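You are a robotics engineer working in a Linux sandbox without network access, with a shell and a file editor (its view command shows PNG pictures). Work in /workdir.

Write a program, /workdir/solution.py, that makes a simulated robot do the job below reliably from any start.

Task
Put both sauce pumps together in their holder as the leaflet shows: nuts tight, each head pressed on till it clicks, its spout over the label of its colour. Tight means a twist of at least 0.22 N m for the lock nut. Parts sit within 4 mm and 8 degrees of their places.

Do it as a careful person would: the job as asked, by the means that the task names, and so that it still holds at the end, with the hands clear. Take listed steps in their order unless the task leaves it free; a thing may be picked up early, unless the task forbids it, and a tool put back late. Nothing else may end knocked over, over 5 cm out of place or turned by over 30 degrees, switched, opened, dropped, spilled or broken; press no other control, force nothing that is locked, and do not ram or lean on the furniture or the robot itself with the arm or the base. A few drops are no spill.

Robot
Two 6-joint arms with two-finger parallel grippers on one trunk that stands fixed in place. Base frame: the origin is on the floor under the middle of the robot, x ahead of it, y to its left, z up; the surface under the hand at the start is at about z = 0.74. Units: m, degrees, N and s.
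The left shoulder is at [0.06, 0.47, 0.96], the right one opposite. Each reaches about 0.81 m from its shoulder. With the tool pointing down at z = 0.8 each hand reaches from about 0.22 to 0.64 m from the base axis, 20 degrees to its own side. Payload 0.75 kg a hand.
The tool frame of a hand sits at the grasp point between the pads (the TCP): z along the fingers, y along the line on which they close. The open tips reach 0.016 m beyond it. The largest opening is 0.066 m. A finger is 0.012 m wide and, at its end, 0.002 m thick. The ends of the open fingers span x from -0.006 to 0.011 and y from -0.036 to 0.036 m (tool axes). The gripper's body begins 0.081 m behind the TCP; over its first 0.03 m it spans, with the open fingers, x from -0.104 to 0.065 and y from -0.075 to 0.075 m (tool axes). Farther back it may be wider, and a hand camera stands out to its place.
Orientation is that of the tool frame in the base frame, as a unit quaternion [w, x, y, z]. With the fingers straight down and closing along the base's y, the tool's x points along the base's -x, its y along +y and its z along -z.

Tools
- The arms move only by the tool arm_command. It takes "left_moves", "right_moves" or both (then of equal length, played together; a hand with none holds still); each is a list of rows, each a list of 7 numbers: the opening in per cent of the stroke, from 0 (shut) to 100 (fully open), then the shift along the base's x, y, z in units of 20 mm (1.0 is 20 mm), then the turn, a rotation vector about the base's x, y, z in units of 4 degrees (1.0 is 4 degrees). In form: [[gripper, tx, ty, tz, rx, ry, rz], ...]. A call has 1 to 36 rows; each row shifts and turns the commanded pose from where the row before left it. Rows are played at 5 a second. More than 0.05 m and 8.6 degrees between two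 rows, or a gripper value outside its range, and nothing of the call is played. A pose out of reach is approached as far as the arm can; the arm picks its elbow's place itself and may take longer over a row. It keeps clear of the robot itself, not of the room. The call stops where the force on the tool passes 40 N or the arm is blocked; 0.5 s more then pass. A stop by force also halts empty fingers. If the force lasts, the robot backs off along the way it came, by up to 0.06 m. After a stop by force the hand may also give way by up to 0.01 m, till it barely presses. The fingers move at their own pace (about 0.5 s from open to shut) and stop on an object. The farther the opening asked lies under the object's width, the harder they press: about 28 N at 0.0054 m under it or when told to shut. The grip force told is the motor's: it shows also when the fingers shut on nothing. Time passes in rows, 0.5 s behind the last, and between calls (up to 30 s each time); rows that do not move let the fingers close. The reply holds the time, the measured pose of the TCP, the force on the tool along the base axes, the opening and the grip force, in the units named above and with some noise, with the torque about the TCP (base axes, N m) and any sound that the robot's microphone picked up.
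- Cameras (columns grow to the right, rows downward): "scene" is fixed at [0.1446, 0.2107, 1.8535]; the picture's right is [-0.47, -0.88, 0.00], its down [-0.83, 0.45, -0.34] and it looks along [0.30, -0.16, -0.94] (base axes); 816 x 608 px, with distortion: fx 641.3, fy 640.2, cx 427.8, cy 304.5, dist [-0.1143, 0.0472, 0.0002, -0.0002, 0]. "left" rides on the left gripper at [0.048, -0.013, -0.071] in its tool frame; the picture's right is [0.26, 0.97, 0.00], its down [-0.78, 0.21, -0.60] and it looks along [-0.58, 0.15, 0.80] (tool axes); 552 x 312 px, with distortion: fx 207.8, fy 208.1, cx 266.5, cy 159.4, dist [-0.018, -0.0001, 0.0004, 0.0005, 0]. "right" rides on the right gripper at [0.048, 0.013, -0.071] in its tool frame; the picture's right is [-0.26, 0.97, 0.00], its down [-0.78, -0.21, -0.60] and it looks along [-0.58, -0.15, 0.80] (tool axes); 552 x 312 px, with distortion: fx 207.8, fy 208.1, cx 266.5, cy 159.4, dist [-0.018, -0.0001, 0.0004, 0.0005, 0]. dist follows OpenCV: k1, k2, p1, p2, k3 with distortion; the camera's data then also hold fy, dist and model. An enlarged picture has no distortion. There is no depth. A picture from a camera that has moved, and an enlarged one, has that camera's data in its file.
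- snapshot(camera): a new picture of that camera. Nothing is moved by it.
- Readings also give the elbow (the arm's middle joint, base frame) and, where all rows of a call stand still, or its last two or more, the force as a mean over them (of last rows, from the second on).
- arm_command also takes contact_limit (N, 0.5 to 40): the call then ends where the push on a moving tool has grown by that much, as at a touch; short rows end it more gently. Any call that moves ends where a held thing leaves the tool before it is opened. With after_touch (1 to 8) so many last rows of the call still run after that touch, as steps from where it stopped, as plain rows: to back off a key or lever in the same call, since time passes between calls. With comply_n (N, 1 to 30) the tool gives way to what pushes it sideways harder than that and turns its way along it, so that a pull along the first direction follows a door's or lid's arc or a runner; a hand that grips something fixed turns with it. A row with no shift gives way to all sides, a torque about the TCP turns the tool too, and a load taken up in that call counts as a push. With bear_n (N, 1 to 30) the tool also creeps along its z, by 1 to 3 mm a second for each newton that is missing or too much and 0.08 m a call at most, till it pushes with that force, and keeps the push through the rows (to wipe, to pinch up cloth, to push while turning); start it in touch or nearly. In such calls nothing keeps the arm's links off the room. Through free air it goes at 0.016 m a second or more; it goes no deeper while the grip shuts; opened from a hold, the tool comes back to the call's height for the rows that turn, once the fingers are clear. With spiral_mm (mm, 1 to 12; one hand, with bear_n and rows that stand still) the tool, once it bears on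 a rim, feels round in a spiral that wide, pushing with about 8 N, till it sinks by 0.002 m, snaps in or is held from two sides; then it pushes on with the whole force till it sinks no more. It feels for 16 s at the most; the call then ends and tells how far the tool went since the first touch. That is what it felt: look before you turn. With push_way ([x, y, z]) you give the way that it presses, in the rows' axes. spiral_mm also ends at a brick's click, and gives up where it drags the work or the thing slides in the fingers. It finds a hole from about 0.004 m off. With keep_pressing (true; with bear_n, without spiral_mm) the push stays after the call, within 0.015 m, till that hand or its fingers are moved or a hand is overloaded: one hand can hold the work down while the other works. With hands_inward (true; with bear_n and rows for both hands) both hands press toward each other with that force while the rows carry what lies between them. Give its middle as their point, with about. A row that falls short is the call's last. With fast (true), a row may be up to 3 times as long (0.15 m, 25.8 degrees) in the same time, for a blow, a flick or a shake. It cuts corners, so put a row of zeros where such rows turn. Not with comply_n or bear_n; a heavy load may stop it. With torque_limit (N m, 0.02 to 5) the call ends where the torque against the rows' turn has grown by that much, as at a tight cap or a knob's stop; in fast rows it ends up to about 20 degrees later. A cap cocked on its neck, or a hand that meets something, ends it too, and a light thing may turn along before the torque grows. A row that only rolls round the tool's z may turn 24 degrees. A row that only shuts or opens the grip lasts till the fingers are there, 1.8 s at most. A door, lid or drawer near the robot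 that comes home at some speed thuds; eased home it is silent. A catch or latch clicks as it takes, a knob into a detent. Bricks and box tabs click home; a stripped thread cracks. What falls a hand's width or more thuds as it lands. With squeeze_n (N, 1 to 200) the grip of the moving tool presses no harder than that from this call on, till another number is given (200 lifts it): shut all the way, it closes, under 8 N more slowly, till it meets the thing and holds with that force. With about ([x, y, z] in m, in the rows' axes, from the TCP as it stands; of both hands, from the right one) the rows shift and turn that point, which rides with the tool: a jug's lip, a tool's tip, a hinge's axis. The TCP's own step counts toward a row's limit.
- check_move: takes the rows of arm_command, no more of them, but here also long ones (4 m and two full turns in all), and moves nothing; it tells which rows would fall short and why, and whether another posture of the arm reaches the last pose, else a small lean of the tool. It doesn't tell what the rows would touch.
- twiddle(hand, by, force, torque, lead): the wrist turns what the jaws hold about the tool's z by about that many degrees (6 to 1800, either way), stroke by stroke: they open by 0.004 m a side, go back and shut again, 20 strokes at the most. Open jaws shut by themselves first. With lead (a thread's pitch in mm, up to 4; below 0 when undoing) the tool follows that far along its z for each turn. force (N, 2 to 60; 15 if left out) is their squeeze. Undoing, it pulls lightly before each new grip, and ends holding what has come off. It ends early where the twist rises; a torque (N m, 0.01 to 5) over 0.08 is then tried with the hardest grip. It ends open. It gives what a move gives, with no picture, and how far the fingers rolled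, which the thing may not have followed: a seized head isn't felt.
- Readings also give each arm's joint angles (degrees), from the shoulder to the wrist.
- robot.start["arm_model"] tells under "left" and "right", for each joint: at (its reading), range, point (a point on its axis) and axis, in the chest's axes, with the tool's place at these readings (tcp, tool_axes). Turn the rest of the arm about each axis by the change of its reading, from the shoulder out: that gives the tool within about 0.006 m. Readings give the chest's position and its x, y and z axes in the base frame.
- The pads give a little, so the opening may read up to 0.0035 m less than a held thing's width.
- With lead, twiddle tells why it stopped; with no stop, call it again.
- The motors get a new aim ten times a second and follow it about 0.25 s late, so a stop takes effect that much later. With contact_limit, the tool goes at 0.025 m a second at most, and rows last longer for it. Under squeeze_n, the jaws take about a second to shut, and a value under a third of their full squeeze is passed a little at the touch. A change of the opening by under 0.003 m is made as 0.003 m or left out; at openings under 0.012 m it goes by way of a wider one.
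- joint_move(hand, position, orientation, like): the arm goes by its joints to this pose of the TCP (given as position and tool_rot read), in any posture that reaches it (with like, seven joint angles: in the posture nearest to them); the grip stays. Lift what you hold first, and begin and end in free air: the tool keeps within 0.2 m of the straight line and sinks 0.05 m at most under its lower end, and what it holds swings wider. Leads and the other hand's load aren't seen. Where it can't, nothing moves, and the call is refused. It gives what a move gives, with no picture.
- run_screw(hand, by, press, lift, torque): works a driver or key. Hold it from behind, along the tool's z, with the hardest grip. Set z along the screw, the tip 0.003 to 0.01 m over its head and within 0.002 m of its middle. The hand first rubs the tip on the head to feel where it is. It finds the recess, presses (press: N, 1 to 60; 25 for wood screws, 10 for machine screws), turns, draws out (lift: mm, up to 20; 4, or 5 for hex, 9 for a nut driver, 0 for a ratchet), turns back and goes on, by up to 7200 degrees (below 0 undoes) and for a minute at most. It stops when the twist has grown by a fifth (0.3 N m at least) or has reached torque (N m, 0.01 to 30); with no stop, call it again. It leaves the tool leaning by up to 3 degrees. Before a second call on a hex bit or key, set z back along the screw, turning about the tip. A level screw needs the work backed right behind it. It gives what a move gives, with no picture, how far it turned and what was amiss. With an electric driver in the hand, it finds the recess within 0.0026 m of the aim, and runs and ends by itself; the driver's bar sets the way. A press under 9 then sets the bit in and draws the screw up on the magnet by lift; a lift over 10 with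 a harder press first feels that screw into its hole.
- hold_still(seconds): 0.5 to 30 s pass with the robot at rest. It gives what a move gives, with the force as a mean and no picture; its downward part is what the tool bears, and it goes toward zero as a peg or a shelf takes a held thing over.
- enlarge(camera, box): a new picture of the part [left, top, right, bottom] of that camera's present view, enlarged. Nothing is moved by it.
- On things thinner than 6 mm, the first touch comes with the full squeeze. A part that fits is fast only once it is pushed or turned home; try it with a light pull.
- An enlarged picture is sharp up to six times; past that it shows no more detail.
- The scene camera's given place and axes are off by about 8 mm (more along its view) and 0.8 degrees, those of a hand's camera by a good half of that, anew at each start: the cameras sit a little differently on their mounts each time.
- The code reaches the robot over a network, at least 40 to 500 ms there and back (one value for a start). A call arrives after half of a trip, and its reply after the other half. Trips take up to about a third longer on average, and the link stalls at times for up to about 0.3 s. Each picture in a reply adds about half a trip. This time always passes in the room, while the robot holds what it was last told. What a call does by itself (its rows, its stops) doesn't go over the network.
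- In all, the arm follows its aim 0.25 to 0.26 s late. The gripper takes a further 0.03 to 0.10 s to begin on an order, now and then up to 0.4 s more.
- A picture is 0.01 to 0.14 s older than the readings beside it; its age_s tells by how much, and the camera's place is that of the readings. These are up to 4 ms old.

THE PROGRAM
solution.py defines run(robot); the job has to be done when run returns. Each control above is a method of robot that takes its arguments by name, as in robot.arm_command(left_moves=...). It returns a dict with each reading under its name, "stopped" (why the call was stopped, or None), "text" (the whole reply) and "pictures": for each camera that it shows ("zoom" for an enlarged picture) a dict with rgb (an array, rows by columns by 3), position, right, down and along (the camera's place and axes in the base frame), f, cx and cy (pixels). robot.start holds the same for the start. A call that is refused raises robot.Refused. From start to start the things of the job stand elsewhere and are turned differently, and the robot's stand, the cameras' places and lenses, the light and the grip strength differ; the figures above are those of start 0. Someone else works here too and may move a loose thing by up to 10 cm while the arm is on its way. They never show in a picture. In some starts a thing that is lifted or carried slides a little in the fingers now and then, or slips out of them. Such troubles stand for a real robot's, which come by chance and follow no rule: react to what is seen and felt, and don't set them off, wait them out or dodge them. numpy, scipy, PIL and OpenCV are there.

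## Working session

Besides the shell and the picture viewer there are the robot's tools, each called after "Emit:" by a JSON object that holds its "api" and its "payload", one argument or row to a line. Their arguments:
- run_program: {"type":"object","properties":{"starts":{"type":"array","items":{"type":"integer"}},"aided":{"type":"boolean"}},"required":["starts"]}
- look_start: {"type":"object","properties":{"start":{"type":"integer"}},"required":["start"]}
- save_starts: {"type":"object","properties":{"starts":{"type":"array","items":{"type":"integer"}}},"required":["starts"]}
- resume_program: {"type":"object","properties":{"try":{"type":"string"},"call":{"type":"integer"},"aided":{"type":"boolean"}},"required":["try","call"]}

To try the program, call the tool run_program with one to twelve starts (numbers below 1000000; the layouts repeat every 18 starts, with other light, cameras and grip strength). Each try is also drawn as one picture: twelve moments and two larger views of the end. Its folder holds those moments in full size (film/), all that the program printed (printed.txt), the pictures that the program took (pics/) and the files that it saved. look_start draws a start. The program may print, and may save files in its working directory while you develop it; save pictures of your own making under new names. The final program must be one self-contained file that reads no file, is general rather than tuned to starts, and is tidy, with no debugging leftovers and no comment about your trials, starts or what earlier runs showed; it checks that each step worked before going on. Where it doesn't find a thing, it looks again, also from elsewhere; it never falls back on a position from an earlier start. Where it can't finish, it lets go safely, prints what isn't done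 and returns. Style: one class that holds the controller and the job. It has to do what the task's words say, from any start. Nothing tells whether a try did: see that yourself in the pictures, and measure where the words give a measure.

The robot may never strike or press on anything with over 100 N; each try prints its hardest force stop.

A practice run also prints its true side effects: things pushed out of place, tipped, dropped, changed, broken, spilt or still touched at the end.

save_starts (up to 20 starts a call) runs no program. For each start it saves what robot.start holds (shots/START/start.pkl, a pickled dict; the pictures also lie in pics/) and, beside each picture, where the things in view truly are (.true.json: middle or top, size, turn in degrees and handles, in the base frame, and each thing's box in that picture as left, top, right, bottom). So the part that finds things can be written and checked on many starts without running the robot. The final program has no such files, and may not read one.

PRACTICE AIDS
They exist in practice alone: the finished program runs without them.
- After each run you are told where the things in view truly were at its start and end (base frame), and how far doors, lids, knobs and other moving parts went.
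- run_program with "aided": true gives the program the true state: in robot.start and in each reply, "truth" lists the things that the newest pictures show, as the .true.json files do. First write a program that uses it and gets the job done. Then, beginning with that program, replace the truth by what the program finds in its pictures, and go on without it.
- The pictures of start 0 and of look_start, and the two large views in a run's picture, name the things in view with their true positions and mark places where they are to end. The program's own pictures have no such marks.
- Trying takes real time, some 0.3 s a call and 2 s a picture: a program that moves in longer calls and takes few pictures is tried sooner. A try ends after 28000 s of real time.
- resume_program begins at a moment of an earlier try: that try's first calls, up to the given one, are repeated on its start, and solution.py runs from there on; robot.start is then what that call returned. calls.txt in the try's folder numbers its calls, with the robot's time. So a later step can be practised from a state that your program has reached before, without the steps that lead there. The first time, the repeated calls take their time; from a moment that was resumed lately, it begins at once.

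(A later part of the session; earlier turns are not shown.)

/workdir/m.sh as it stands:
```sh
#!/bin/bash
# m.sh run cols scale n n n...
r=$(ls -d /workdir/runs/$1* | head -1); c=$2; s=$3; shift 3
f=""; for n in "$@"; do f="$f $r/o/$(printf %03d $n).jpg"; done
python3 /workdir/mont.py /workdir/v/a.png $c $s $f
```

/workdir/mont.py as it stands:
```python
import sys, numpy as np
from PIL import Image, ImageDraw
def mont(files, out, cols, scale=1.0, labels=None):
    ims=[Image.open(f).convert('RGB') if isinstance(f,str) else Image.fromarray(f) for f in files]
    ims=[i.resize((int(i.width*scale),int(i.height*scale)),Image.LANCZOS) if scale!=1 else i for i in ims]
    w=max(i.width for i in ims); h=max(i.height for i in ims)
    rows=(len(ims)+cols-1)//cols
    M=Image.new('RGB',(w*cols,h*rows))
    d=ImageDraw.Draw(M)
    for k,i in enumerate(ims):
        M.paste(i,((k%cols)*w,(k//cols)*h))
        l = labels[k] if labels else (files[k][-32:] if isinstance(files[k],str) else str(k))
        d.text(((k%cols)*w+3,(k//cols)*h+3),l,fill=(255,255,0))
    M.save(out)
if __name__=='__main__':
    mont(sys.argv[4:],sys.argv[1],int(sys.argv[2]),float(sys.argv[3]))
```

```bash
cd /workdir; for s in 181 190 191 192 195 196; do echo == $s; grep -E "^   twist|  tighten|TROUBLE.*nut|mark nut" runs/029_start$s/log.txt | awk '/twist/{gsub(/[\[\],]/,"");printf "%s:%s ", $2,$5; last=$0; next} /mark/{n=split(last,a," "); print "\n   ", a[n-2],a[n-1],a[n], $3,$7; next} {print}' | cut -c1-260; done; grep -E "stroke|twist|look.*nut" runs/029_start196/log.txt | sed -n 1,60p | cut -c1-170
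```

```text
== 181
TROUBLE the nut is not where it was
TROUBLE the nut caught on the plunger
  tighten left 25.0 -100.25050783793775 9.749492162062255
7.7:-0.03 7.8:-0.05 7.7:0.04 7.8:-0.02 7.5:0.02 7.5:0.06 7.6:0.09 7.6:0.07 7.5:-0.03 7.3:-0.02 7.7:0.0 7.8:0.02 7.6:-0.05 7.6:0.06 7.4:0.04 7.7:-0.01 7.5:0.02 7.5:0.03 7.4:0.01 7.0:0.1 7.7:-0.01 7.9:-0.01 7.6:0.0 7.6:0.01 7.5:-0.06 7.6:0.04 7.3:-0.01 7.2:0.05 
    y-58 t1 z0.874 nut_yellow 1275
  tighten right 25.0 1.9448359874094883 111.94483598740949
8.1:0.0 8.0:0.06 8.1:-0.02 8.3:0.0 7.9:0.03 7.6:0.09 7.7:0.03 7.7:0.06 7.6:-0.03 8.1:0.01 8.0:0.0 8.1:0.05 7.8:0.01 7.7:0.06 5.6:0.37 4.1:0.58 
    y-57 t0 z0.874 nut_red 1581
== 190
TROUBLE the nut is not where it was
TROUBLE the nut is not where it was
  tighten left 25.0 -101.07448735499317 8.925512645006826
8.1:0.01 8.3:0.02 7.8:0.0 7.7:-0.01 7.7:-0.03 7.9:0.0 8.0:-0.02 7.6:-0.02 7.7:0.01 7.6:-0.04 8.3:-0.02 7.9:-0.03 7.3:0.2 5.6:0.37 4.2:0.54 
    y-34 t1 z0.874 nut_yellow 1186
  tighten right 25.0 -7.657877399024772 102.34212260097523
8.0:-0.01 7.8:-0.01 7.9:0.01 7.8:0.0 7.9:0.07 7.8:0.06 7.8:0.04 7.5:0.02 7.7:-0.02 7.2:0.09 7.2:0.18 5.2:0.59 4.4:0.61 
    y-33 t0 z0.874 nut_red 1492
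== 191
TROUBLE the nut is not where it was
  tighten left 25.0 -100.34534237408899 9.654657625911014
7.9:-0.05 7.7:0.01 7.6:-0.04 7.9:-0.04 7.5:-0.02 7.9:-0.04 7.6:0.01 7.7:-0.01 6.5:0.16 5.7:0.4 5.4:0.43 5.0:0.42 
    y-90 t0 z0.745 nut_red 1134
  tighten right 25.0 -2.281678604965798 107.7183213950342
8.0:0.02 8.2:0.03 8.1:0.01 8.3:-0.06 8.1:0.05 7.9:0.03 7.9:0.01 7.9:0.02 7.6:0.03 7.6:0.03 7.7:0.02 7.8:-0.03 7.3:0.04 6.1:0.29 4.2:0.66 3.1:0.87 
    y-99 t1 z0.874 nut_yellow 1410
== 192
TROUBLE the nut is not where it was
TROUBLE the nut is not where it was
  tighten left 25.0 -98.15488124106625 -23.15488124106625
7.7:0.0 7.6:0.05 7.3:0.02 7.7:-0.06 7.7:0.0 7.2:0.01 7.6:-0.02 7.7:-0.01 7.9:0.03 7.7:0.06 7.9:0.03 8.0:-0.05 6.4:0.32 5.7:0.31 6.8:-0.04 4.4:0.62 3.0:0.82 
    y-6 t1 z0.874 nut_yellow 1281
  tighten right 25.0 6.296751910140854 116.29675191014086
8.0:0.02 8.1:0.01 7.8:0.0 7.9:-0.01 7.8:0.05 6.7:0.16 6.5:0.22 5.5:0.35 4.4:0.56 
    y-5 t0 z0.874 nut_red 1551
== 195
  tighten left 25.0 -101.38602102161335 8.61397897838665
8.1:0.0 8.0:0.0 7.9:-0.02 8.0:-0.03 8.1:0.01 7.6:-0.03 7.2:0.06 6.2:0.26 6.8:0.11 5.8:0.33 4.5:0.62 5.7:0.41 6.3:0.3 6.1:0.3 4.1:0.57 3.6:0.8 
    y-90 t0 z0.745 nut_yellow 1160
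  tighten right 25.0 -1.7282520539010926 108.27174794609891
7.9:0.03 8.0:0.0 8.0:0.04 7.8:0.02 8.0:0.02 7.9:0.03 7.6:-0.02 7.8:0.0 7.6:0.0 7.6:-0.04 7.6:0.02 7.6:0.05 7.6:0.01 6.8:0.13 5.6:0.36 4.4:0.5 
    y-93 t1 z0.874 nut_red 1469
== 196
  tighten right 25.0 26.337246346928456 106.33724634692845
8.1:-0.06 8.0:0.04 8.2:0.07 7.8:0.02 7.9:0.04 8.0:-0.04 8.1:0.0 7.7:-0.05 7.9:-0.05 7.9:0.04 7.9:0.0 7.6:0.02 7.4:0.17 6.5:0.26 6.5:0.24 5.5:0.57 4.1:0.73 
    y-90 t0 z0.745 nut_yellow 928
  tighten right 25.0 7.470319017343267 102.47031901734326
7.5:0.06 7.6:-0.03 7.7:-0.04 7.9:-0.02 7.6:0.01 7.7:0.03 7.5:0.02 7.7:0.0 7.5:0.0 6.5:0.26 6.9:0.12 6.5:0.28 5.3:0.4 3.8:0.69 
    y-89 t0 z0.874 nut_red 1201
   look 321 r nut 0.83 n59 s1.4 [ 0.9  1.6  0.   0.1 -0.   0. ] T[-0 77 -0 y-90 t0 z0.745]
   look 323 r nut 0.80 n59 s1.2 [-0.   0.2  0.   0.  -0.   0. ] T[-0 77 -0 y-90 t0 z0.745]
   look 329 r nut 0.91 n39 s1.0 [ 0.9 -0.6  0.6 -0.6  0.6 -0. ] T[-4 78 -39 y-90 t0 z0.745]
   look 332 r nut 0.99 n39 s0.2 [ 0.1  0.1  0.  -0.  -0.   0. ] T[9 -323 -205 y-90 t0 z0.745]
   look 333 l nut 0.96 n35 s3.0 [-0.6 -1.1  1.9  0.4 -0.1 -0. ] T[9 -323 -206 y-90 t0 z0.745]
   look 336 l nut 0.99 n37 s1.5 [-0.1 -0.9 -0.4 -0.2 -0.1 -0. ] T[7 -321 -182 y-90 t0 z0.745]
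   look 341 l nut 0.87 n55 s1.7 [ 1.8  0.6 -0.1 -0.2  0.   0.2] T[6 -323 -138 y-90 t0 z0.745]
   look 342 r nut 0.87 n56 s1.5 [ 0.1  0.4  0.1  0.  -0.1  0.1] T[6 -324 -138 y-90 t0 z0.745]
   look 345 r nut 0.91 n56 s1.8 [-0.2  0.2 -0.2 -0.4 -0.2 -0. ] T[7 -324 -138 y-90 t0 z0.745]
   stroke 0 80 of 1038 0.0511 [0.08, 0.23, 0.01] T[7 -324 -137 y-90 t0 z0.745]
   stroke 1 80 of 957 0.0507 [0.01, 0.18, -0.02] T[7 -324 -137 y-90 t0 z0.745]
   stroke 2 80 of 878 0.0503 [-0.03, 0.13, -0.04] T[7 -324 -136 y-90 t0 z0.745]
   look 359 r nut 0.94 n51 s1.3 [ 0.3  0.2 -0.2  0.1 -0.1  0. ] T[6 -322 -136 y-90 t0 z0.745]
   stroke 3 80 of 779 0.0511 [-0.01, 0.01, 0.01] T[6 -322 -135 y-90 t0 z0.745]
   stroke 4 80 of 699 0.0499 [-0.14, 0.06, -0.07] T[6 -322 -135 y-90 t0 z0.745]
   stroke 5 80 of 620 0.0511 [0.19, 0.11, 0.01] T[6 -322 -134 y-90 t0 z0.745]
   look 372 r nut 0.94 n56 s1.2 [ 0.4  0.2 -0.1  0.   0.   0. ] T[5 -322 -134 y-90 t0 z0.745]
   stroke 6 80 of 533 0.0507 [-0.11, 0.06, -0.04] T[5 -322 -133 y-90 t0 z0.745]
   stroke 7 79 of 453 0.0499 [0.05, 0.12, -0.01] T[5 -322 -133 y-90 t0 z0.745]
   stroke 8 80 of 374 0.0511 [-0.07, 0.14, 0.01] T[5 -322 -132 y-90 t0 z0.745]
   look 385 r nut 0.92 n54 s0.8 [ 0.2  0.2 -0.1  0.   0.   0. ] T[4 -322 -132 y-90 t0 z0.745]
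   stroke 9 80 of 281 0.0499 [0.12, 0.15, 0.0] T[4 -322 -131 y-90 t0 z0.745]
   stroke 10 80 of 202 0.0511 [0.04, 0.03, -0.02] T[4 -322 -131 y-90 t0 z0.745]
   look 394 r nut 0.93 n57 s1.1 [ 0.3  0.2 -0.  -0.1 -0.1 -0. ] T[4 -322 -131 y-90 t0 z0.745]
   stroke 11 80 of 119 0.0511 [0.1, 0.16, 0.01] T[4 -322 -130 y-90 t0 z0.745]
   look 399 r nut 0.92 n57 s1.0 [0.3 0.2 0.  0.1 0.  0. ] T[3 -322 -130 y-90 t0 z0.745]
   stroke 12 42 of 42 0.0499 [0.08, -0.11, -0.02] T[3 -322 -130 y-90 t0 z0.745]
   look 404 r nut 0.96 n54 s1.2 [ 0.   0.4 -0.   0.1  0.1  0. ] T[3 -323 -130 y-90 t0 z0.745]
   twist 8.1 [0.09, -0.06, -0.06] [-3.4, -4.1, 0.2] [-0.13  0.16 -0.06  0.35 -0.12 -0.4 ] 0.0511 T[3 -323 -130 y-90 t0 z0.745]
   twist 8.0 [0.03, 0.18, 0.04] [0.5, 1.3, 2.4] [-0.1  -0.22  0.63  0.29 -0.53 -0.24] 0.0511 T[3 -323 -129 y-90 t0 z0.745]
   twist 8.2 [-0.03, 0.34, 0.07] [0.8, -0.5, 4.7] [-0.11 -0.07  0.27  0.38 -0.06 -0.47] 0.0511 T[3 -323 -129 y-90 t0 z0.745]
   twist 7.8 [-0.02, 0.1, 0.02] [0.2, 0.6, 0.2] [-0.03 -0.19  0.65  0.19 -0.65  0.18] 0.0511 T[3 -323 -129 y-90 t0 z0.745]
   twist 7.9 [0.21, 0.02, 0.04] [-3.6, -3.4, 0.7] [-0.12  0.06  0.24  0.38 -0.58 -0.06] 0.0511 T[3 -323 -129 y-90 t0 z0.745]
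   twist 8.0 [0.09, 0.09, -0.04] [-0.7, -1.4, -0.2] [-0.05 -0.07  0.44  0.26 -0.7   0.04] 0.0511 T[3 -323 -129 y-90 t0 z0.745]
   twist 8.1 [0.16, -0.03, 0.0] [-2.5, -3.6, -1.1] [-0.08 -0.39  0.92  0.47 -0.84 -0.06] 0.0511 T[3 -323 -129 y-90 t0 z0.745]
   look 419 r nut 0.89 n52 s1.3 [ 0.3 -0.3 -0.2  0.  -0.1 -0. ] T[3 -321 -129 y-90 t0 z0.745]
   twist 7.7 [0.14, -0.07, -0.05] [-2.1, -1.3, 0.8] [-0.28 -0.04  0.18  0.36 -0.1  -0.11] 0.0507 T[3 -321 -129 y-90 t0 z0.745]
   twist 7.9 [0.11, -0.14, -0.05] [1.5, 1.0, 2.1] [-0.35 -0.13  0.21  0.46  0.07 -0.39] 0.0507 T[3 -321 -129 y-90 t0 z0.745]
   twist 7.9 [-0.02, 0.17, 0.04] [0.5, 2.8, 0.9] [-0.32 -0.13  0.25  0.49 -0.1  -0.35] 0.0507 T[3 -321 -129 y-90 t0 z0.745]
   twist 7.9 [-0.06, 0.16, 0.0] [1.1, 1.2, -0.2] [-0.37 -0.21  0.49  0.68 -0.64 -0.45] 0.0507 T[3 -321 -129 y-90 t0 z0.745]
   twist 7.6 [-0.02, 0.0, 0.02] [-2.4, -1.8, 1.5] [-0.27 -0.08  0.49  0.35 -1.07  0.2 ] 0.0507 T[3 -321 -129 y-90 t0 z0.745]
   twist 7.4 [-0.03, 0.12, 0.17] [-0.3, 1.0, 1.2] [-0.37 -0.36  0.85  0.41 -1.04  0.37] 0.0507 T[3 -321 -129 y-90 t0 z0.745]
   twist 6.5 [0.08, -0.1, 0.26] [-1.5, -2.9, 0.5] [-0.35 -0.04  0.26  0.35 -0.65  1.4 ] 0.0507 T[3 -321 -129 y-90 t0 z0.745]
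   twist 6.5 [0.08, 0.21, 0.24] [2.0, 4.7, 2.7] [-0.3  -0.44  0.9   0.6  -0.75  1.47] 0.0495 T[3 -321 -129 y-90 t0 z0.745]
   look 435 r nut 0.98 n52 s1.4 [ 0.2  0.1 -0.4 -0.  -0.1  0. ] T[4 -321 -129 y-90 t0 z0.745]
   twist 5.5 [-0.06, 0.38, 0.57] [-0.1, -0.6, 6.0] [-0.31  0.11  0.23  0.23 -0.53  2.22] 0.0491 T[4 -321 -130 y-90 t0 z0.745]
   twist 4.1 [0.27, 0.15, 0.73] [-1.5, -2.5, -0.7] [-0.37  0.02  0.28  0.37 -0.5   3.68] 0.0495 T[4 -321 -130 y-90 t0 z0.745]
   look 443 r nut 0.95 n54 s1.5 [-0.1  0.4 -0.5  0.1  0.1  0. ] T[6 -322 -129 y-90 t0 z0.745]
   look 446 r nut 0.92 n59 s1.3 [ 0.6  1.3 -0.   0.1 -0.   0. ] T[0 -1 -0 y-90 t0 z0.745]
   look 448 r nut 0.93 n59 s0.6 [-0.1  0.1 -0.   0.  -0.   0. ] T[0 -1 -0 y-90 t0 z0.745]
   look 454 r nut 0.93 n41 s1.0 [ 0.3 -0.2  0.8 -0.7  0.7  0. ] T[-0 -1 -0 y-90 t0 z0.780]
   look 457 r nut 0.96 n40 s0.2 [ 0.  -0.   0.1 -0.1 -0.  -0. ] T[1 -3 -0 y-76 t1 z0.952]
   look 458 l nut 0.98 n37 s2.4 [-0.4 -1.   1.6  0.1  0.  -0. ] T[0 -2 -1 y-76 t1 z0.952]
   look 464 l nut 0.94 n37 s1.2 [ 0.  -0.8  0.1 -0.2  0.1 -0. ] T[1 -1 -0 y-75 t1 z0.924]
   look 469 l nut 0.90 n59 s1.6 [ 1.7  0.3  0.  -0.2  0.  -0.1] T[-0 -1 -0 y-74 t0 z0.883]
   look 470 r nut 0.96 n56 s1.4 [-0.2  0.4  0.1  0.  -0.1 -0. ] T[0 -1 -0 y-74 t0 z0.883]
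   look 473 r nut 0.94 n57 s1.3 [-0.2 -0.1 -0.4 -0.1 -0.1  0. ] T[1 -1 0 y-74 t0 z0.883]
   stroke 0 95 of 1024 0.0511 [0.02, 0.01, -0.02] T[2 -0 1 y-169 t1 z0.882]
   stroke 1 95 of 929 0.0511 [0.01, 0.04, 0.01] T[2 -0 2 y97 t1 z0.882]
   stroke 2 95 of 834 0.0511 [0.28, 0.09, 0.05] T[2 -0 2 y2 t1 z0.881]
```

```bash
cd /workdir; ls runs/029_start196 runs/029_start196/film; cat runs/029_start196/printed.txt; head -c 600 runs/029_start196/calls.txt; grep -h "twist" runs/029_start19[05]/log.txt | awk '{print $2,$5,$(NF-2)}' | tr '\n' ';' | cut -c1-1500
```

```text
runs/029_start196:
ball_red.pkl
ball_yellow.pkl
barrel_red.pkl
barrel_yellow.pkl
calls.pkl
calls.txt
collar_red.pkl
collar_yellow.pkl
cover_red.pkl
cover_yellow.pkl
end.pkl
film
film.png
found.pkl
head_red.pkl
head_yellow.pkl
jar_red.pkl
jar_yellow.pkl
log.txt
nut_red.pkl
nut_yellow.pkl
o
pics
plunger_red.pkl
plunger_yellow.pkl
printed.txt
solution.py
spring_red.pkl
spring_yellow.pkl

runs/029_start196/film:
00_0s.png
01_36s.png
02_112s.png
03_161s.png
04_259s.png
05_358s.png
06_556s.png
07_767s.png
08_948s.png
09_1114s.png
10_1373s.png
11_1583s.png
Both pumps are put together.
1 3.8 s arm_command
2 5.8 s arm_command
3 5.9 s enlarge
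4 6.1 s enlarge
5 6.3 s enlarge
6 6.5 s enlarge
7 8.8 s arm_command
8 8.8 s enlarge
9 11.7 s arm_command
10 11.8 s enlarge
11 16.1 s arm_command
12 16.1 s enlarge
13 18.4 s arm_command
14 18.5 s enlarge
15 20.9 s arm_command
16 21.0 s enlarge
17 23.4 s arm_command
18 23.5 s enlarge
19 26.2 s arm_command
20 26.2 s enlarge
21 29.9 s arm_command
22 29.9 s enlarge
23 33.8 s arm_command
24 36.1 s arm_command
25 36.2 s enlarge
26 39.0 s arm_command
27 39.1 s enlarge
28 43.4 s arm_command
29 43.4 s enlarge
30 45.7 s arm_command
31 45.8 s enlarge8.1 0.01] y70;8.3 0.02] y61;7.8 0.0] y54;7.7 -0.01] y46;7.7 -0.03] y38;7.9 0.0] y30;8.0 -0.02] y22;7.6 -0.02] y15;7.7 0.01] y7;7.6 -0.04] y-1;8.3 -0.02] y-11;7.9 -0.03] y-19;7.3 0.2] y-26;5.6 0.37] y-32;4.2 0.54] y-34;8.0 -0.01] y-33;7.8 -0.01] y-33;7.9 0.01] y-33;7.8 0.0] y-33;7.9 0.07] y-33;7.8 0.06] y-33;7.8 0.04] y-33;7.5 0.02] y-33;7.7 -0.02] y-33;7.2 0.09] y-33;7.2 0.18] y-33;5.2 0.59] y-33;4.4 0.61] y-33;8.1 0.0] y-90;8.0 0.0] y-90;7.9 -0.02] y-90;8.0 -0.03] y-90;8.1 0.01] y-90;7.6 -0.03] y-90;7.2 0.06] y-90;6.2 0.26] y-90;6.8 0.11] y-90;5.8 0.33] y-90;4.5 0.62] y-90;5.7 0.41] y-90;6.3 0.3] y-90;6.1 0.3] y-90;4.1 0.57] y-90;3.6 0.8] y-90;7.9 0.03] y15;8.0 0.0] y7;8.0 0.04] y-1;7.8 0.02] y-9;8.0 0.02] y-17;7.9 0.03] y-25;7.6 -0.02] y-32;7.8 0.0] y-40;7.6 0.0] y-48;7.6 -0.04] y-55;7.6 0.02] y-63;7.6 0.05] y-71;7.6 0.01] y-79;6.8 0.13] y-86;5.6 0.36] y-91;4.4 0.5] y-93;
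```

View /workdir/runs/029_start196/film.png

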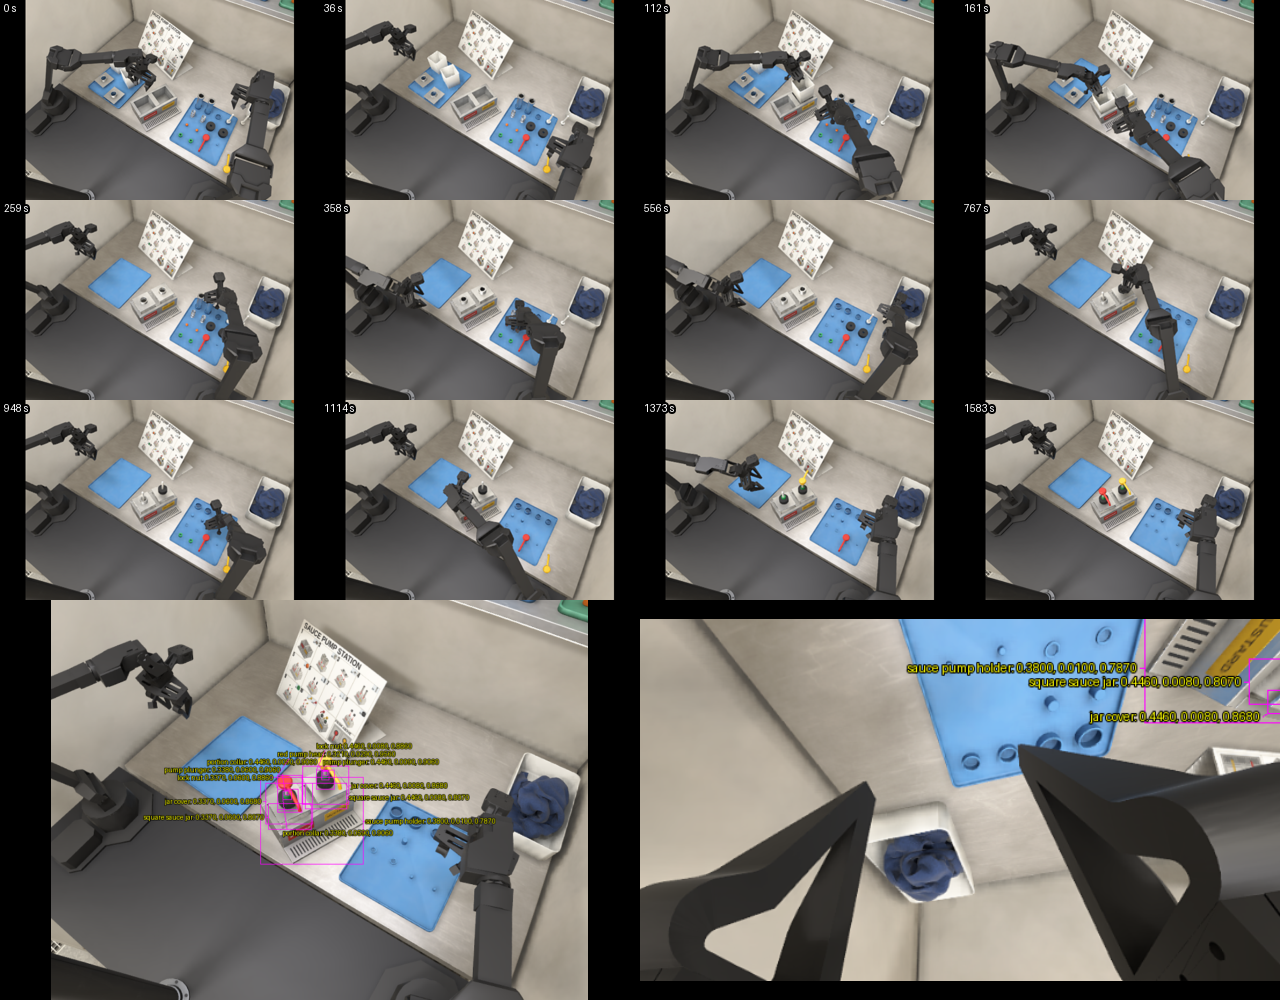

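```bash
cd /workdir; grep -h TROUBLE runs/029_*/log.txt | sort | uniq -c | sort -rn; for s in 181 190 191 192; do echo == $s; grep -B4 -A7 "TROUBLE the nut is not" runs/029_start$s/log.txt | cut -c1-150; done
```

```text
     12 TROUBLE the fingers missed the spring
     12 TROUBLE the fingers missed the ball
      8 TROUBLE the yellow head caught on the plunger
      7 TROUBLE the spring did not drop into the barrel
      6 TROUBLE the nut is not where it was
      4 TROUBLE the cover caught on the jar
      3 TROUBLE the spring is not where it was
      3 TROUBLE the jar is not where it was
      1 TROUBLE the spring caught on the barrel
      1 TROUBLE the red head caught on the plunger
      1 TROUBLE the nut caught on the plunger
      1 TROUBLE the cover is not where it was
== 181
== mark plunger_red call 386 t 850 03:45:31 cpu 47 rss 265
  hold cost 2.9 tilt 35
   look 388 r nut 0.39 n59 s2.8  T[-1 81 -0 y-90 t0 z0.745]
      colour 0.45
TROUBLE the nut is not where it was
nut [0.97 0.95 0.98 0.94 0.98 0.98 0.95] colour 0.97 score 0.98 [ 531.64 -340.23  744.81] True
  hold cost 3.2 tilt 35
   look 410 r nut 0.85 n59 s1.5 [ 1.1 -0.1  0.  -0.  -0.1  0. ] T[-2 2 -0 y-90 t0 z0.745]
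      colour 0.89
   look 412 r nut 0.72 n59 s1.6 [-0.1  0.   0.  -0.  -0.1  0. ] T[-2 2 -0 y-90 t0 z0.745]
      colour 0.43
  shut 0.0508 32.9 [ 1.63 -0.33  0.82  0.35 -0.25 -0.25]
== 190
   look 348 r nut 0.95 n57 s1.5 [ 0.8  1.6  0.   0.1 -0.1  0. ] T[2 77 -0 y-90 t0 z0.745]
      colour 0.89
   look 350 r nut 0.92 n59 s1.5 [-0.1  0.1 -0.   0.  -0.   0. ] T[3 77 -0 y-90 t0 z0.745]
      colour 0.18
TROUBLE the nut is not where it was
nut [0.95 0.94 0.97 0.98 0.98 0.97] colour 0.97 score 0.97 [ 446.87 -392.06  744.92] True
  hold cost 2.0 tilt 40
   look 371 r nut 0.93 n59 s1.6 [ 0.7  1.7  0.   0.1 -0.1  0. ] T[2 77 -0 y-90 t0 z0.745]
      colour 0.89
   look 373 r nut 0.95 n59 s1.4 [-0.1  0.1 -0.   0.  -0.   0. ] T[3 77 -0 y-90 t0 z0.745]
      colour 0.17
TROUBLE the nut is not where it was
nut [0.96 0.92 0.98 0.98 0.98 0.97] colour 0.97 score 0.98 [ 447.11 -391.87  744.9 ] True
  hold cost 2.2 tilt 35
   look 394 r nut 0.97 n59 s1.7 [ 1.  -0.5  0.  -0.1 -0.1 -0. ] T[2 0 -0 y-90 t0 z0.745]
      colour 0.89
   look 396 r nut 0.91 n59 s1.2 [ 0. -0.  0. -0. -0. -0.] T[2 0 -0 y-90 t0 z0.745]
      colour 0.83
  shut 0.0508 32.9 [ 0.94 -0.82  1.15 -0.17 -0.31  0.04]
== 191
   look 392 r nut 0.95 n49 s1.6 [ 0.   2.5  0.1  0.  -0.   0. ] T[-4 73 -0 y-90 t0 z0.745]
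      colour 0.86
   look 394 r nut 0.84 n54 s1.7 [-0.2  0.1 -0.   0.  -0.1  0. ] T[-3 73 -0 y-90 t0 z0.745]
      colour 0.04
TROUBLE the nut is not where it was
nut [1.   0.96 0.95 0.98 0.97 0.97 0.98] colour 0.96 score 0.98 [ 503.74 -338.49  744.81] True
  hold cost 2.7 tilt 35
   look 415 r nut 0.93 n55 s1.8 [ 0.   2.1  0.   0.1 -0.   0. ] T[-4 73 -0 y-90 t0 z0.745]
      colour 0.89
   look 417 r nut 0.86 n59 s1.1 [-0.1  0.1  0.   0.  -0.   0. ] T[-4 73 -0 y-90 t0 z0.745]
      colour 0.28
  shut 0.0499 32.9 [-0.21  0.28  0.67  0.12 -0.07  0.28]
== 192
   look 383 r nut 0.89 n52 s1.0 [ 1.2 -0.3  0.  -0.  -0.  -0. ] T[-3 2 -0 y-90 t0 z0.745]
      colour 0.89
   look 385 r nut 0.82 n58 s1.5 [0.2 0.  0.  0.  0.  0. ] T[-3 2 -0 y-90 t0 z0.745]
      colour 0.18
TROUBLE the nut is not where it was
nut [0.98 0.98 0.97 0.98 0.98] colour 0.82 score 0.98 [ 451.67 -264.53  744.82] True
  hold cost 4.5 tilt 40
   look 407 r nut 0.86 n58 s1.5 [ 1.2 -0.4  0.  -0.  -0.1  0. ] T[-3 2 -0 y-90 t0 z0.745]
      colour 0.89
   look 409 r nut 0.86 n54 s1.9 [ 0.  -0.1  0.   0.   0.1  0. ] T[-3 2 -0 y-90 t0 z0.745]
      colour 0.21
TROUBLE the nut is not where it was
nut [0.97 0.97 0.98 0.98 0.98] colour 0.82 score 0.98 [ 451.69 -264.54  744.83] True
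  hold cost 4.8 tilt 40
   look 430 r nut 0.92 n57 s1.3 [ 1.  -0.6 -0.  -0.1 -0.1 -0. ] T[-3 2 -0 y-90 t0 z0.745]
      colour 0.89
   look 432 r nut 0.88 n56 s1.1 [-0.1 -0.2  0.  -0.  -0.   0. ] T[-2 2 -0 y-90 t0 z0.745]
      colour 0.29
  shut 0.051 24.9 [ 0.24  0.07  1.09  0.08 -0.04 -0.12]
```

```bash
cd /workdir; for f in runs/029_*/log.txt; do grep -H -B3 -A2 -E "TROUBLE the (jar|cover|spring) is not" $f | sed 's/runs.029_start//; s/.log.txt//' | cut -c1-150; done; echo; grep -h "^nut \[" runs/029_start181/log.txt; for f in runs/029_*/log.txt; do grep -H -B8 -E "TROUBLE the (cover|nut|spring) caught" $f | sed 's/runs.029_start//; s/.log.txt//' | cut -c1-170; done
```

```text
180-      colour 0.40
180-   look 67 l jar 0.54 n42 s2.6  T[5 95 -0 y1 t0 z0.745]
180-      colour 0.27
180:TROUBLE the jar is not where it was
180-jar [1.   1.   0.95 0.96 0.95] colour 0.99 score 0.98 [547.14 350.91 744.98] True
180-  hold cost 0.8 tilt 20
--
180-      coils [-0.5  -0.59 -0.62 -0.61 -0.57 -0.54 -0.49 -0.6  -0.58 -0.62 -0.58 -0.57 -0.58 -0.52 -0.55 -0.58]
180-   look 338 r spring 0.57 n57 s2.3  T[2 13 -50 y-66 t0 z0.796]
180-      colour 0.83
180:TROUBLE the spring is not where it was
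180-spring [0.51 0.45 0.51] colour 0.98 score 0.49 [314.15 -99.48 742.  ] False
180-spring [0.48 0.44 0.37 0.  ] colour 0.96 score 0.32 [ 470.15 -139.48  745.  ] True
184-  hold cost 0.2 tilt 20
184-   look 64 l jar none  T[-30 -10 -0 y-0 t0 z0.745]
184-      colour 0.59
184:TROUBLE the jar is not where it was
184-jar [0.97 0.98 0.98 0.94 0.97 0.98] colour 0.99 score 0.98 [546.22 444.1  744.45] False
184-jar [0.69 0.67 0.73 0.   0.78 0.72 0.83] colour 0.97 score 0.76 [687.79 342.75 741.44] False
--
184-      coils [-0.62 -0.54 -0.56 -0.56 -0.58 -0.6  -0.56 -0.56 -0.51 -0.64 -0.63 -0.49 -0.61 -0.61 -0.59 -0.57]
184-   look 337 r spring 0.60 n55 s1.8  T[3 9 -48 y-47 t0 z0.796]
184-      colour 0.93
184:TROUBLE the spring is not where it was
184-spring [0. 0. 0. 0.] colour 0.98 score 0.00 [584.99  48.76 742.  ] False
184-spring [0. 0. 0. 0.] colour 0.91 score 0.00 [568.99  -5.24 742.  ] False
186-      coils [-0.59 -0.66 -0.51 -0.6  -0.54 -0.6  -0.5  -0.56 -0.52 -0.44 -0.58 -0.57 -0.61 -0.54 -0.6  -0.5 ]
186-   look 274 r spring 0.55 n36 s1.1  T[5 2 -44 y-86 t0 z0.796]
186-      colour 0.79
186:TROUBLE the spring is not where it was
186-spring [0. 0. 0. 0. 0.] colour 0.99 score 0.00 [548.51 -31.67 742.  ] False
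186-spring [0. 0. 0.] colour 0.96 score 0.00 [560.51  32.33 742.  ] False
187-  hold cost 0.4 tilt 20
187-   look 42 l jar none  T[20 -16 -0 y-0 t0 z0.745]
187-      colour 0.78
187:TROUBLE the jar is not where it was
187-jar [0.92 0.98 0.98 0.91 0.96] colour 0.98 score 0.96 [530.55 363.19 744.98] False
187-jar [0.67 0.49 0.57 0.55 0.7  0.52] colour 0.96 score 0.62 [625.09 375.96 741.24] False
189-  hold cost 0.3 tilt 25
189-   look 88 l cover 0.44 n136 s2.5  T[67 3 -0 y-2 t0 z0.745]
189-      colour 0.38
189:TROUBLE the cover is not where it was
189-cover [0.93 0.95 0.97 0.95 0.9 ] colour 0.97 score 0.95 [461.54 278.62 744.92] True
189-  hold cost 0.5 tilt 25

nut [0.97 0.97 0.98 0.97 0.98 0.98] colour 0.96 score 0.98 [ 500.01 -266.59  744.86] True
nut [1.   0.95 0.98 0.98 0.99 0.97 0.97] colour 0.97 score 0.99 [ 500.15 -344.64  744.86] True
nut [0.97 0.95 0.98 0.94 0.98 0.98 0.95] colour 0.97 score 0.98 [ 531.64 -340.23  744.81] True
181-   look 422 l plunger 0.89 n18 s0.5 [ 0.1 -0.1 -0.   0.2 -0.2 -0. ] T[-1 3 -1 y163 t0 z0.856]
181-      moved nut (0.96, 3.7)
181-   look 422 l nut 0.96 n37 s1.7 [ 0.1 -0.4  0.3  0.4 -0.4 -0. ] T[-3 1 -0 y-40 t1 z0.948]
181-  off [-0.45 -0.01  0.53  0.04  0.07 -0.02] change [ 0.39 -0.31  0.01 -0.45  0.3  -0.04]
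181-   look 428 l barrel 0.87 n79 s2.5 [ 0.2  0.3 -0.1 -0.  -0.  -0. ] T[-1 2 -1 y-77 t0 z0.768]
181-   look 428 l plunger 0.98 n14 s1.1 [ 0.  -0.  -0.  -0.1  0.1  0. ] T[-2 2 -0 y163 t0 z0.856]
181-   look 428 l nut 0.98 n36 s1.4 [-0.1 -1.   0.1  0.4 -0.3 -0. ] T[-2 3 -2 y-40 t1 z0.935]
181-  enter 9 [ -1.7   -2.09   1.8    1.22  -0.45 -19.92] [-0.3, -2.5, 1.8]
181:TROUBLE the nut caught on the plunger
184-      moved jar (0.77, 1.8)
184-   look 148 r jar 0.81 n40 s1.4 [ 1.3  1.7 -0.2  0.1  0.1  0.8] T[-6 -3 -0 y0 t0 z0.752]
184-   look 148 r cover 0.81 n116 s0.9 [-0.2 -0.1  0.4 -0.  -0.  -0.1] T[-2 -1 -3 y0 t0 z0.865]
184-  off [ 0.58 -0.77 -0.14 -0.11 -0.11  0.04] change [ 1.84  1.44 -0.41  0.05  0.03  0.97]
184-      moved jar (0.84, 3.7)
184-   look 153 r jar 0.85 n47 s1.1 [-1.  -0.5  0.  -0.   0.1 -0.2] T[-5 -3 -0 y-1 t0 z0.752]
184-   look 153 r cover 0.84 n117 s1.5 [ 0.3 -0.2 -0.2 -0.1 -1.1  0.2] T[-3 -1 -2 y-0 t3 z0.858]
184-  enter 9 [ 6.83 -4.8   0.8  -1.19 -2.55  0.32] [1.5, -1.1, 2.4]
184:TROUBLE the cover caught on the jar
187-      moved jar (0.76, 2.2)
187-   look 132 r jar 0.86 n37 s2.3 [ 1.4 -1.3  0.3  0.1 -0.1 -1.8] T[-4 1 -1 y0 t0 z0.752]
187-      moved cover (0.93, 4.1)
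187-   look 132 r cover 0.94 n101 s1.8 [-0.1 -0.1 -0.3 -0.2  0.1  0. ] T[-3 2 -0 y0 t1 z0.865]
187-  off [ 0.45 -0.81 -0.48 -0.15 -0.11 -0.36] change [ 2.06 -0.87  0.79  0.11 -0.07 -1.75]
187-   look 135 r jar 0.91 n21 s2.1 [-1.7 -0.6 -0.2 -0.2  0.   0. ] T[-3 1 -1 y0 t0 z0.752]
187-   look 135 r cover 0.88 n101 s3.4 [-0.6  0.9  0.1  0.3 -0.4  1.5] T[-3 2 -0 y0 t2 z0.860]
187-  enter 9 [   4.79   -0.81   -0.99    2.15    0.18 -179.19] [1.2, 0.4, 1.1]
187:TROUBLE the cover caught on the jar
--
187-   look 143 l cover 0.90 n93 s0.3 [ 0.  -0.1 -0.  -0.1 -0.   0. ] T[-3 2 -2 y0 t0 z0.865]
187-   look 143 l jar 0.97 n12 s1.1 [-0.5 -0.5 -0.1 -0.2  0.1  0.1] T[-5 0 -0 y0 t0 z0.752]
187-   look 144 r jar 0.97 n36 s0.5 [-0.   0.1 -0.   0.   0.   0. ] T[-5 -0 -0 y0 t0 z0.752]
187-   look 144 r cover 0.93 n110 s1.0 [-0.2  0.2 -0.   0.  -0.   0. ] T[-3 2 -2 y0 t0 z0.865]
187-  off [-0.01  0.74 -0.78  0.07  0.11  0.15] change [ 0.02  0.06 -0.21  0.08  0.04  0.01]
187-   look 147 r jar 0.95 n35 s2.8 [ 0.1 -0.1 -0.  -0.1  0.1 -0. ] T[-6 -0 -0 y0 t0 z0.752]
187-   look 147 r cover 0.93 n110 s2.9 [-0.6  0.9 -0.1  0.7  0.1  1.1] T[-3 2 -1 y0 t1 z0.861]
187-  enter 9 [   2.49   -0.96    0.78    1.55   -0.08 -179.03] [1.2, -1.7, 2.9]
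187:TROUBLE the cover caught on the jar
190-   look 237 r barrel 0.88 n65 s2.6 [-0.7 -1.1  0.1  0.3 -0.2  0.1] T[4 -0 0 y-82 t0 z0.768]
190-   look 238 l barrel 0.83 n85 s0.9 [ 0.1  0.3  0.  -0.   0.1 -0. ] T[4 -1 0 y-82 t0 z0.768]
190-      moved spring (0.87, 3.0)
190-   look 238 l spring 0.89 n96 s1.1 [ 0.6 -2.1  0.4  0.9 -0.1 -0. ] T[2 -0 -0 y-92 t0 z0.908]
190-  off [ 0.01 -0.34  1.58 -0.01 -0.    0.14] change [-0.98  0.89 -0.62 -0.98  0.2   0.04]
190-   look 246 l barrel 0.80 n85 s1.0 [ 0.1 -0.1 -0.  -0.1 -0.  -0. ] T[4 -1 0 y-82 t0 z0.768]
190-   look 246 l spring 0.80 n70 s0.9 [ 0.4 -0.6 -0.9  0.2 -0.2 -0. ] T[2 1 1 y-93 t0 z0.890]
190-  enter 5 [  2.13  -1.84  -3.62   0.75   0.08 -99.96] [2.6, 2.8, 0.1]
190:TROUBLE the spring caught on the barrel
192-   look 156 l jar 0.95 n12 s2.9 [ 2.4 -0.1  0.1  0.   0.   0.1] T[-7 -2 -0 y1 t0 z0.752]
192-   look 157 r jar 0.93 n38 s1.9 [-0.8  0.3  0.1 -0.  -0.  -0.2] T[-6 -2 -0 y1 t0 z0.752]
192-      moved cover None
192-   look 157 r cover 0.94 n106 s1.6 [ 0.3  0.1  0.4 -0.   0.2 -0.1] T[-2 -1 1 y1 t1 z0.876]
192-  off [ 0.13 -1.   -0.88  0.06 -0.1   0.02] change [ 1.49  0.09  0.14 -0.09 -0.36  0.09]
192-   look 164 r jar 0.95 n24 s3.4 [-0.6 -0.3 -0.1  0.1 -0.  -0.1] T[-5 -3 -0 y1 t0 z0.752]
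192-   look 164 r cover 0.93 n105 s1.9 [-0.4  0.7 -0.3  0.7  0.5  0.6] T[-4 -1 -1 y0 t0 z0.861]
192-  enter 9 [  4.72  -1.6    0.35   0.26  -0.11 -89.51] [0.3, -0.7, 5.4]
192:TROUBLE the cover caught on the jar
```

```bash
cd /workdir; for f in runs/029_*/log.txt; do awk -v f=${f:14:3} '/enter 28/{on=1; n=0; printf "\n%s: ", f; next} on&&/moved spring/{printf "(mv %s %s) ", $3,$4} on&&/look.*spring/{printf "%s %s %s | ", $3,$5,$6} on&&/mark|TROUBLE/{printf "%s", $1; on=0}' $f; done; echo; grep -h "look.* spring" runs/029_start19[056]/log.txt | awk '{print $3,$5,$6}' | tr '\n' ';' | cut -c1-1500
```

```text
180: l 0.46 n121 | ==
180: (mv (0.41, 0.9)) l 0.82 n31 | (mv (0.6, 3.2)) r 0.67 n73 | TROUBLE
181: l 0.37 n122 | ==
181: l 0.45 n110 | ==
184: (mv (0.33, 1.2)) l 0.86 n28 | r 0.72 n20 | TROUBLE
184: (mv (0.84, 4.1)) l 0.98 n80 | r 0.84 n62 | TROUBLE
186: (mv (0.4, 1.3)) l 0.74 n30 | r 0.80 n27 | TROUBLE
186: (mv (0.79, 3.0)) l 0.95 n82 | r 0.91 n84 | TROUBLE
186: (mv (0.74, 2.3)) l 0.98 n80 | r 1.00 n85 | TROUBLE
189: (mv (0.43, 1.5)) l 0.76 n31 | (mv (0.7, 4.0)) r 0.76 n33 | TROUBLE
190: l 0.35 n119 | ==
190: l 0.34 n116 | ==
191: l 0.36 n115 | ==
191: l 0.44 n109 | ==
192: l 0.39 n127 | ==
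192: (mv (0.45, 3.1)) l 0.70 n32 | r 0.58 n50 | ==
195: l 0.40 n103 | ==
195: l 0.42 n116 | ==
196: l 0.44 n114 | ==
196: l 0.43 n127 | ==
r 0.86 n185;r 0.87 n187;r 0.78 n96;r 0.90 n96;l 0.89 n96;l 0.80 n70;r 0.92 n96;l 0.86 n96;r 0.92 n96;l 0.87 n96;l 0.87 n66;l 0.93 n46;l 0.35 n119;r 0.86 n188;r 0.83 n191;r 0.73 n96;r 0.82 n96;l 0.91 n96;r 0.85 n96;l 0.87 n96;l 0.79 n62;l 0.86 n35;l 0.34 n116;r 0.82 n175;r 0.79 n186;r 0.74 n96;r 0.92 n96;l 0.91 n96;l 0.98 n65;l 0.88 n41;l 0.40 n103;r 0.83 n191;r 0.81 n191;r 0.72 n96;r 0.93 n96;l 0.98 n96;l 0.94 n59;l 0.94 n35;l 0.42 n116;r 0.80 n189;r 0.83 n188;r 0.72 n96;r 0.91 n96;l 0.92 n96;l 0.97 n63;l 0.97 n38;l 0.44 n114;r 0.80 n192;r 0.87 n189;r 0.73 n96;r 0.87 n96;l 0.95 n96;l 0.95 n68;l 0.96 n37;l 0.43 n127;
```

```bash
cd /workdir; grep -A6 "enter 28" runs/029_start180/log.txt | head -8 | cut -c1-160;  n=$(grep -A6 "enter 28" runs/029_start180/log.txt | grep "look.*spring" | head -2 | awk '{print $2}' | tr '\n' ' '); ./m.sh 029_start180 2 0.8 $n
```

```text
  enter 28 [  0.93   0.14 -27.1    0.07  -0.09 -80.07] [-1.0, -1.6, -1.2]
   look 285 l barrel 0.88 n85 s1.0 [-0.  0. -0. -0.  0.  0.] T[-2 4 -0 y-78 t0 z0.768]
   look 285 l spring 0.46 n121 s2.3  T[-3 5 -71 y-68 t0 z0.796]
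== mark spring_yellow call 285 t 595 03:39:58 cpu 38 rss 268
  hold cost 0.0 tilt 25
      coils [-0.82 -0.79 -0.8  -0.78 -0.75 -0.78 -0.77 -0.76 -0.79 -0.79 -0.83 -0.86 -0.85 -0.84 -0.83 -0.83]
   look 288 r spring 0.78 n192 s0.6 [-0.8  0.2  0.   0.  -0.  -0. ] T[-1 4 0 y-90 t0 z0.745]
--
```

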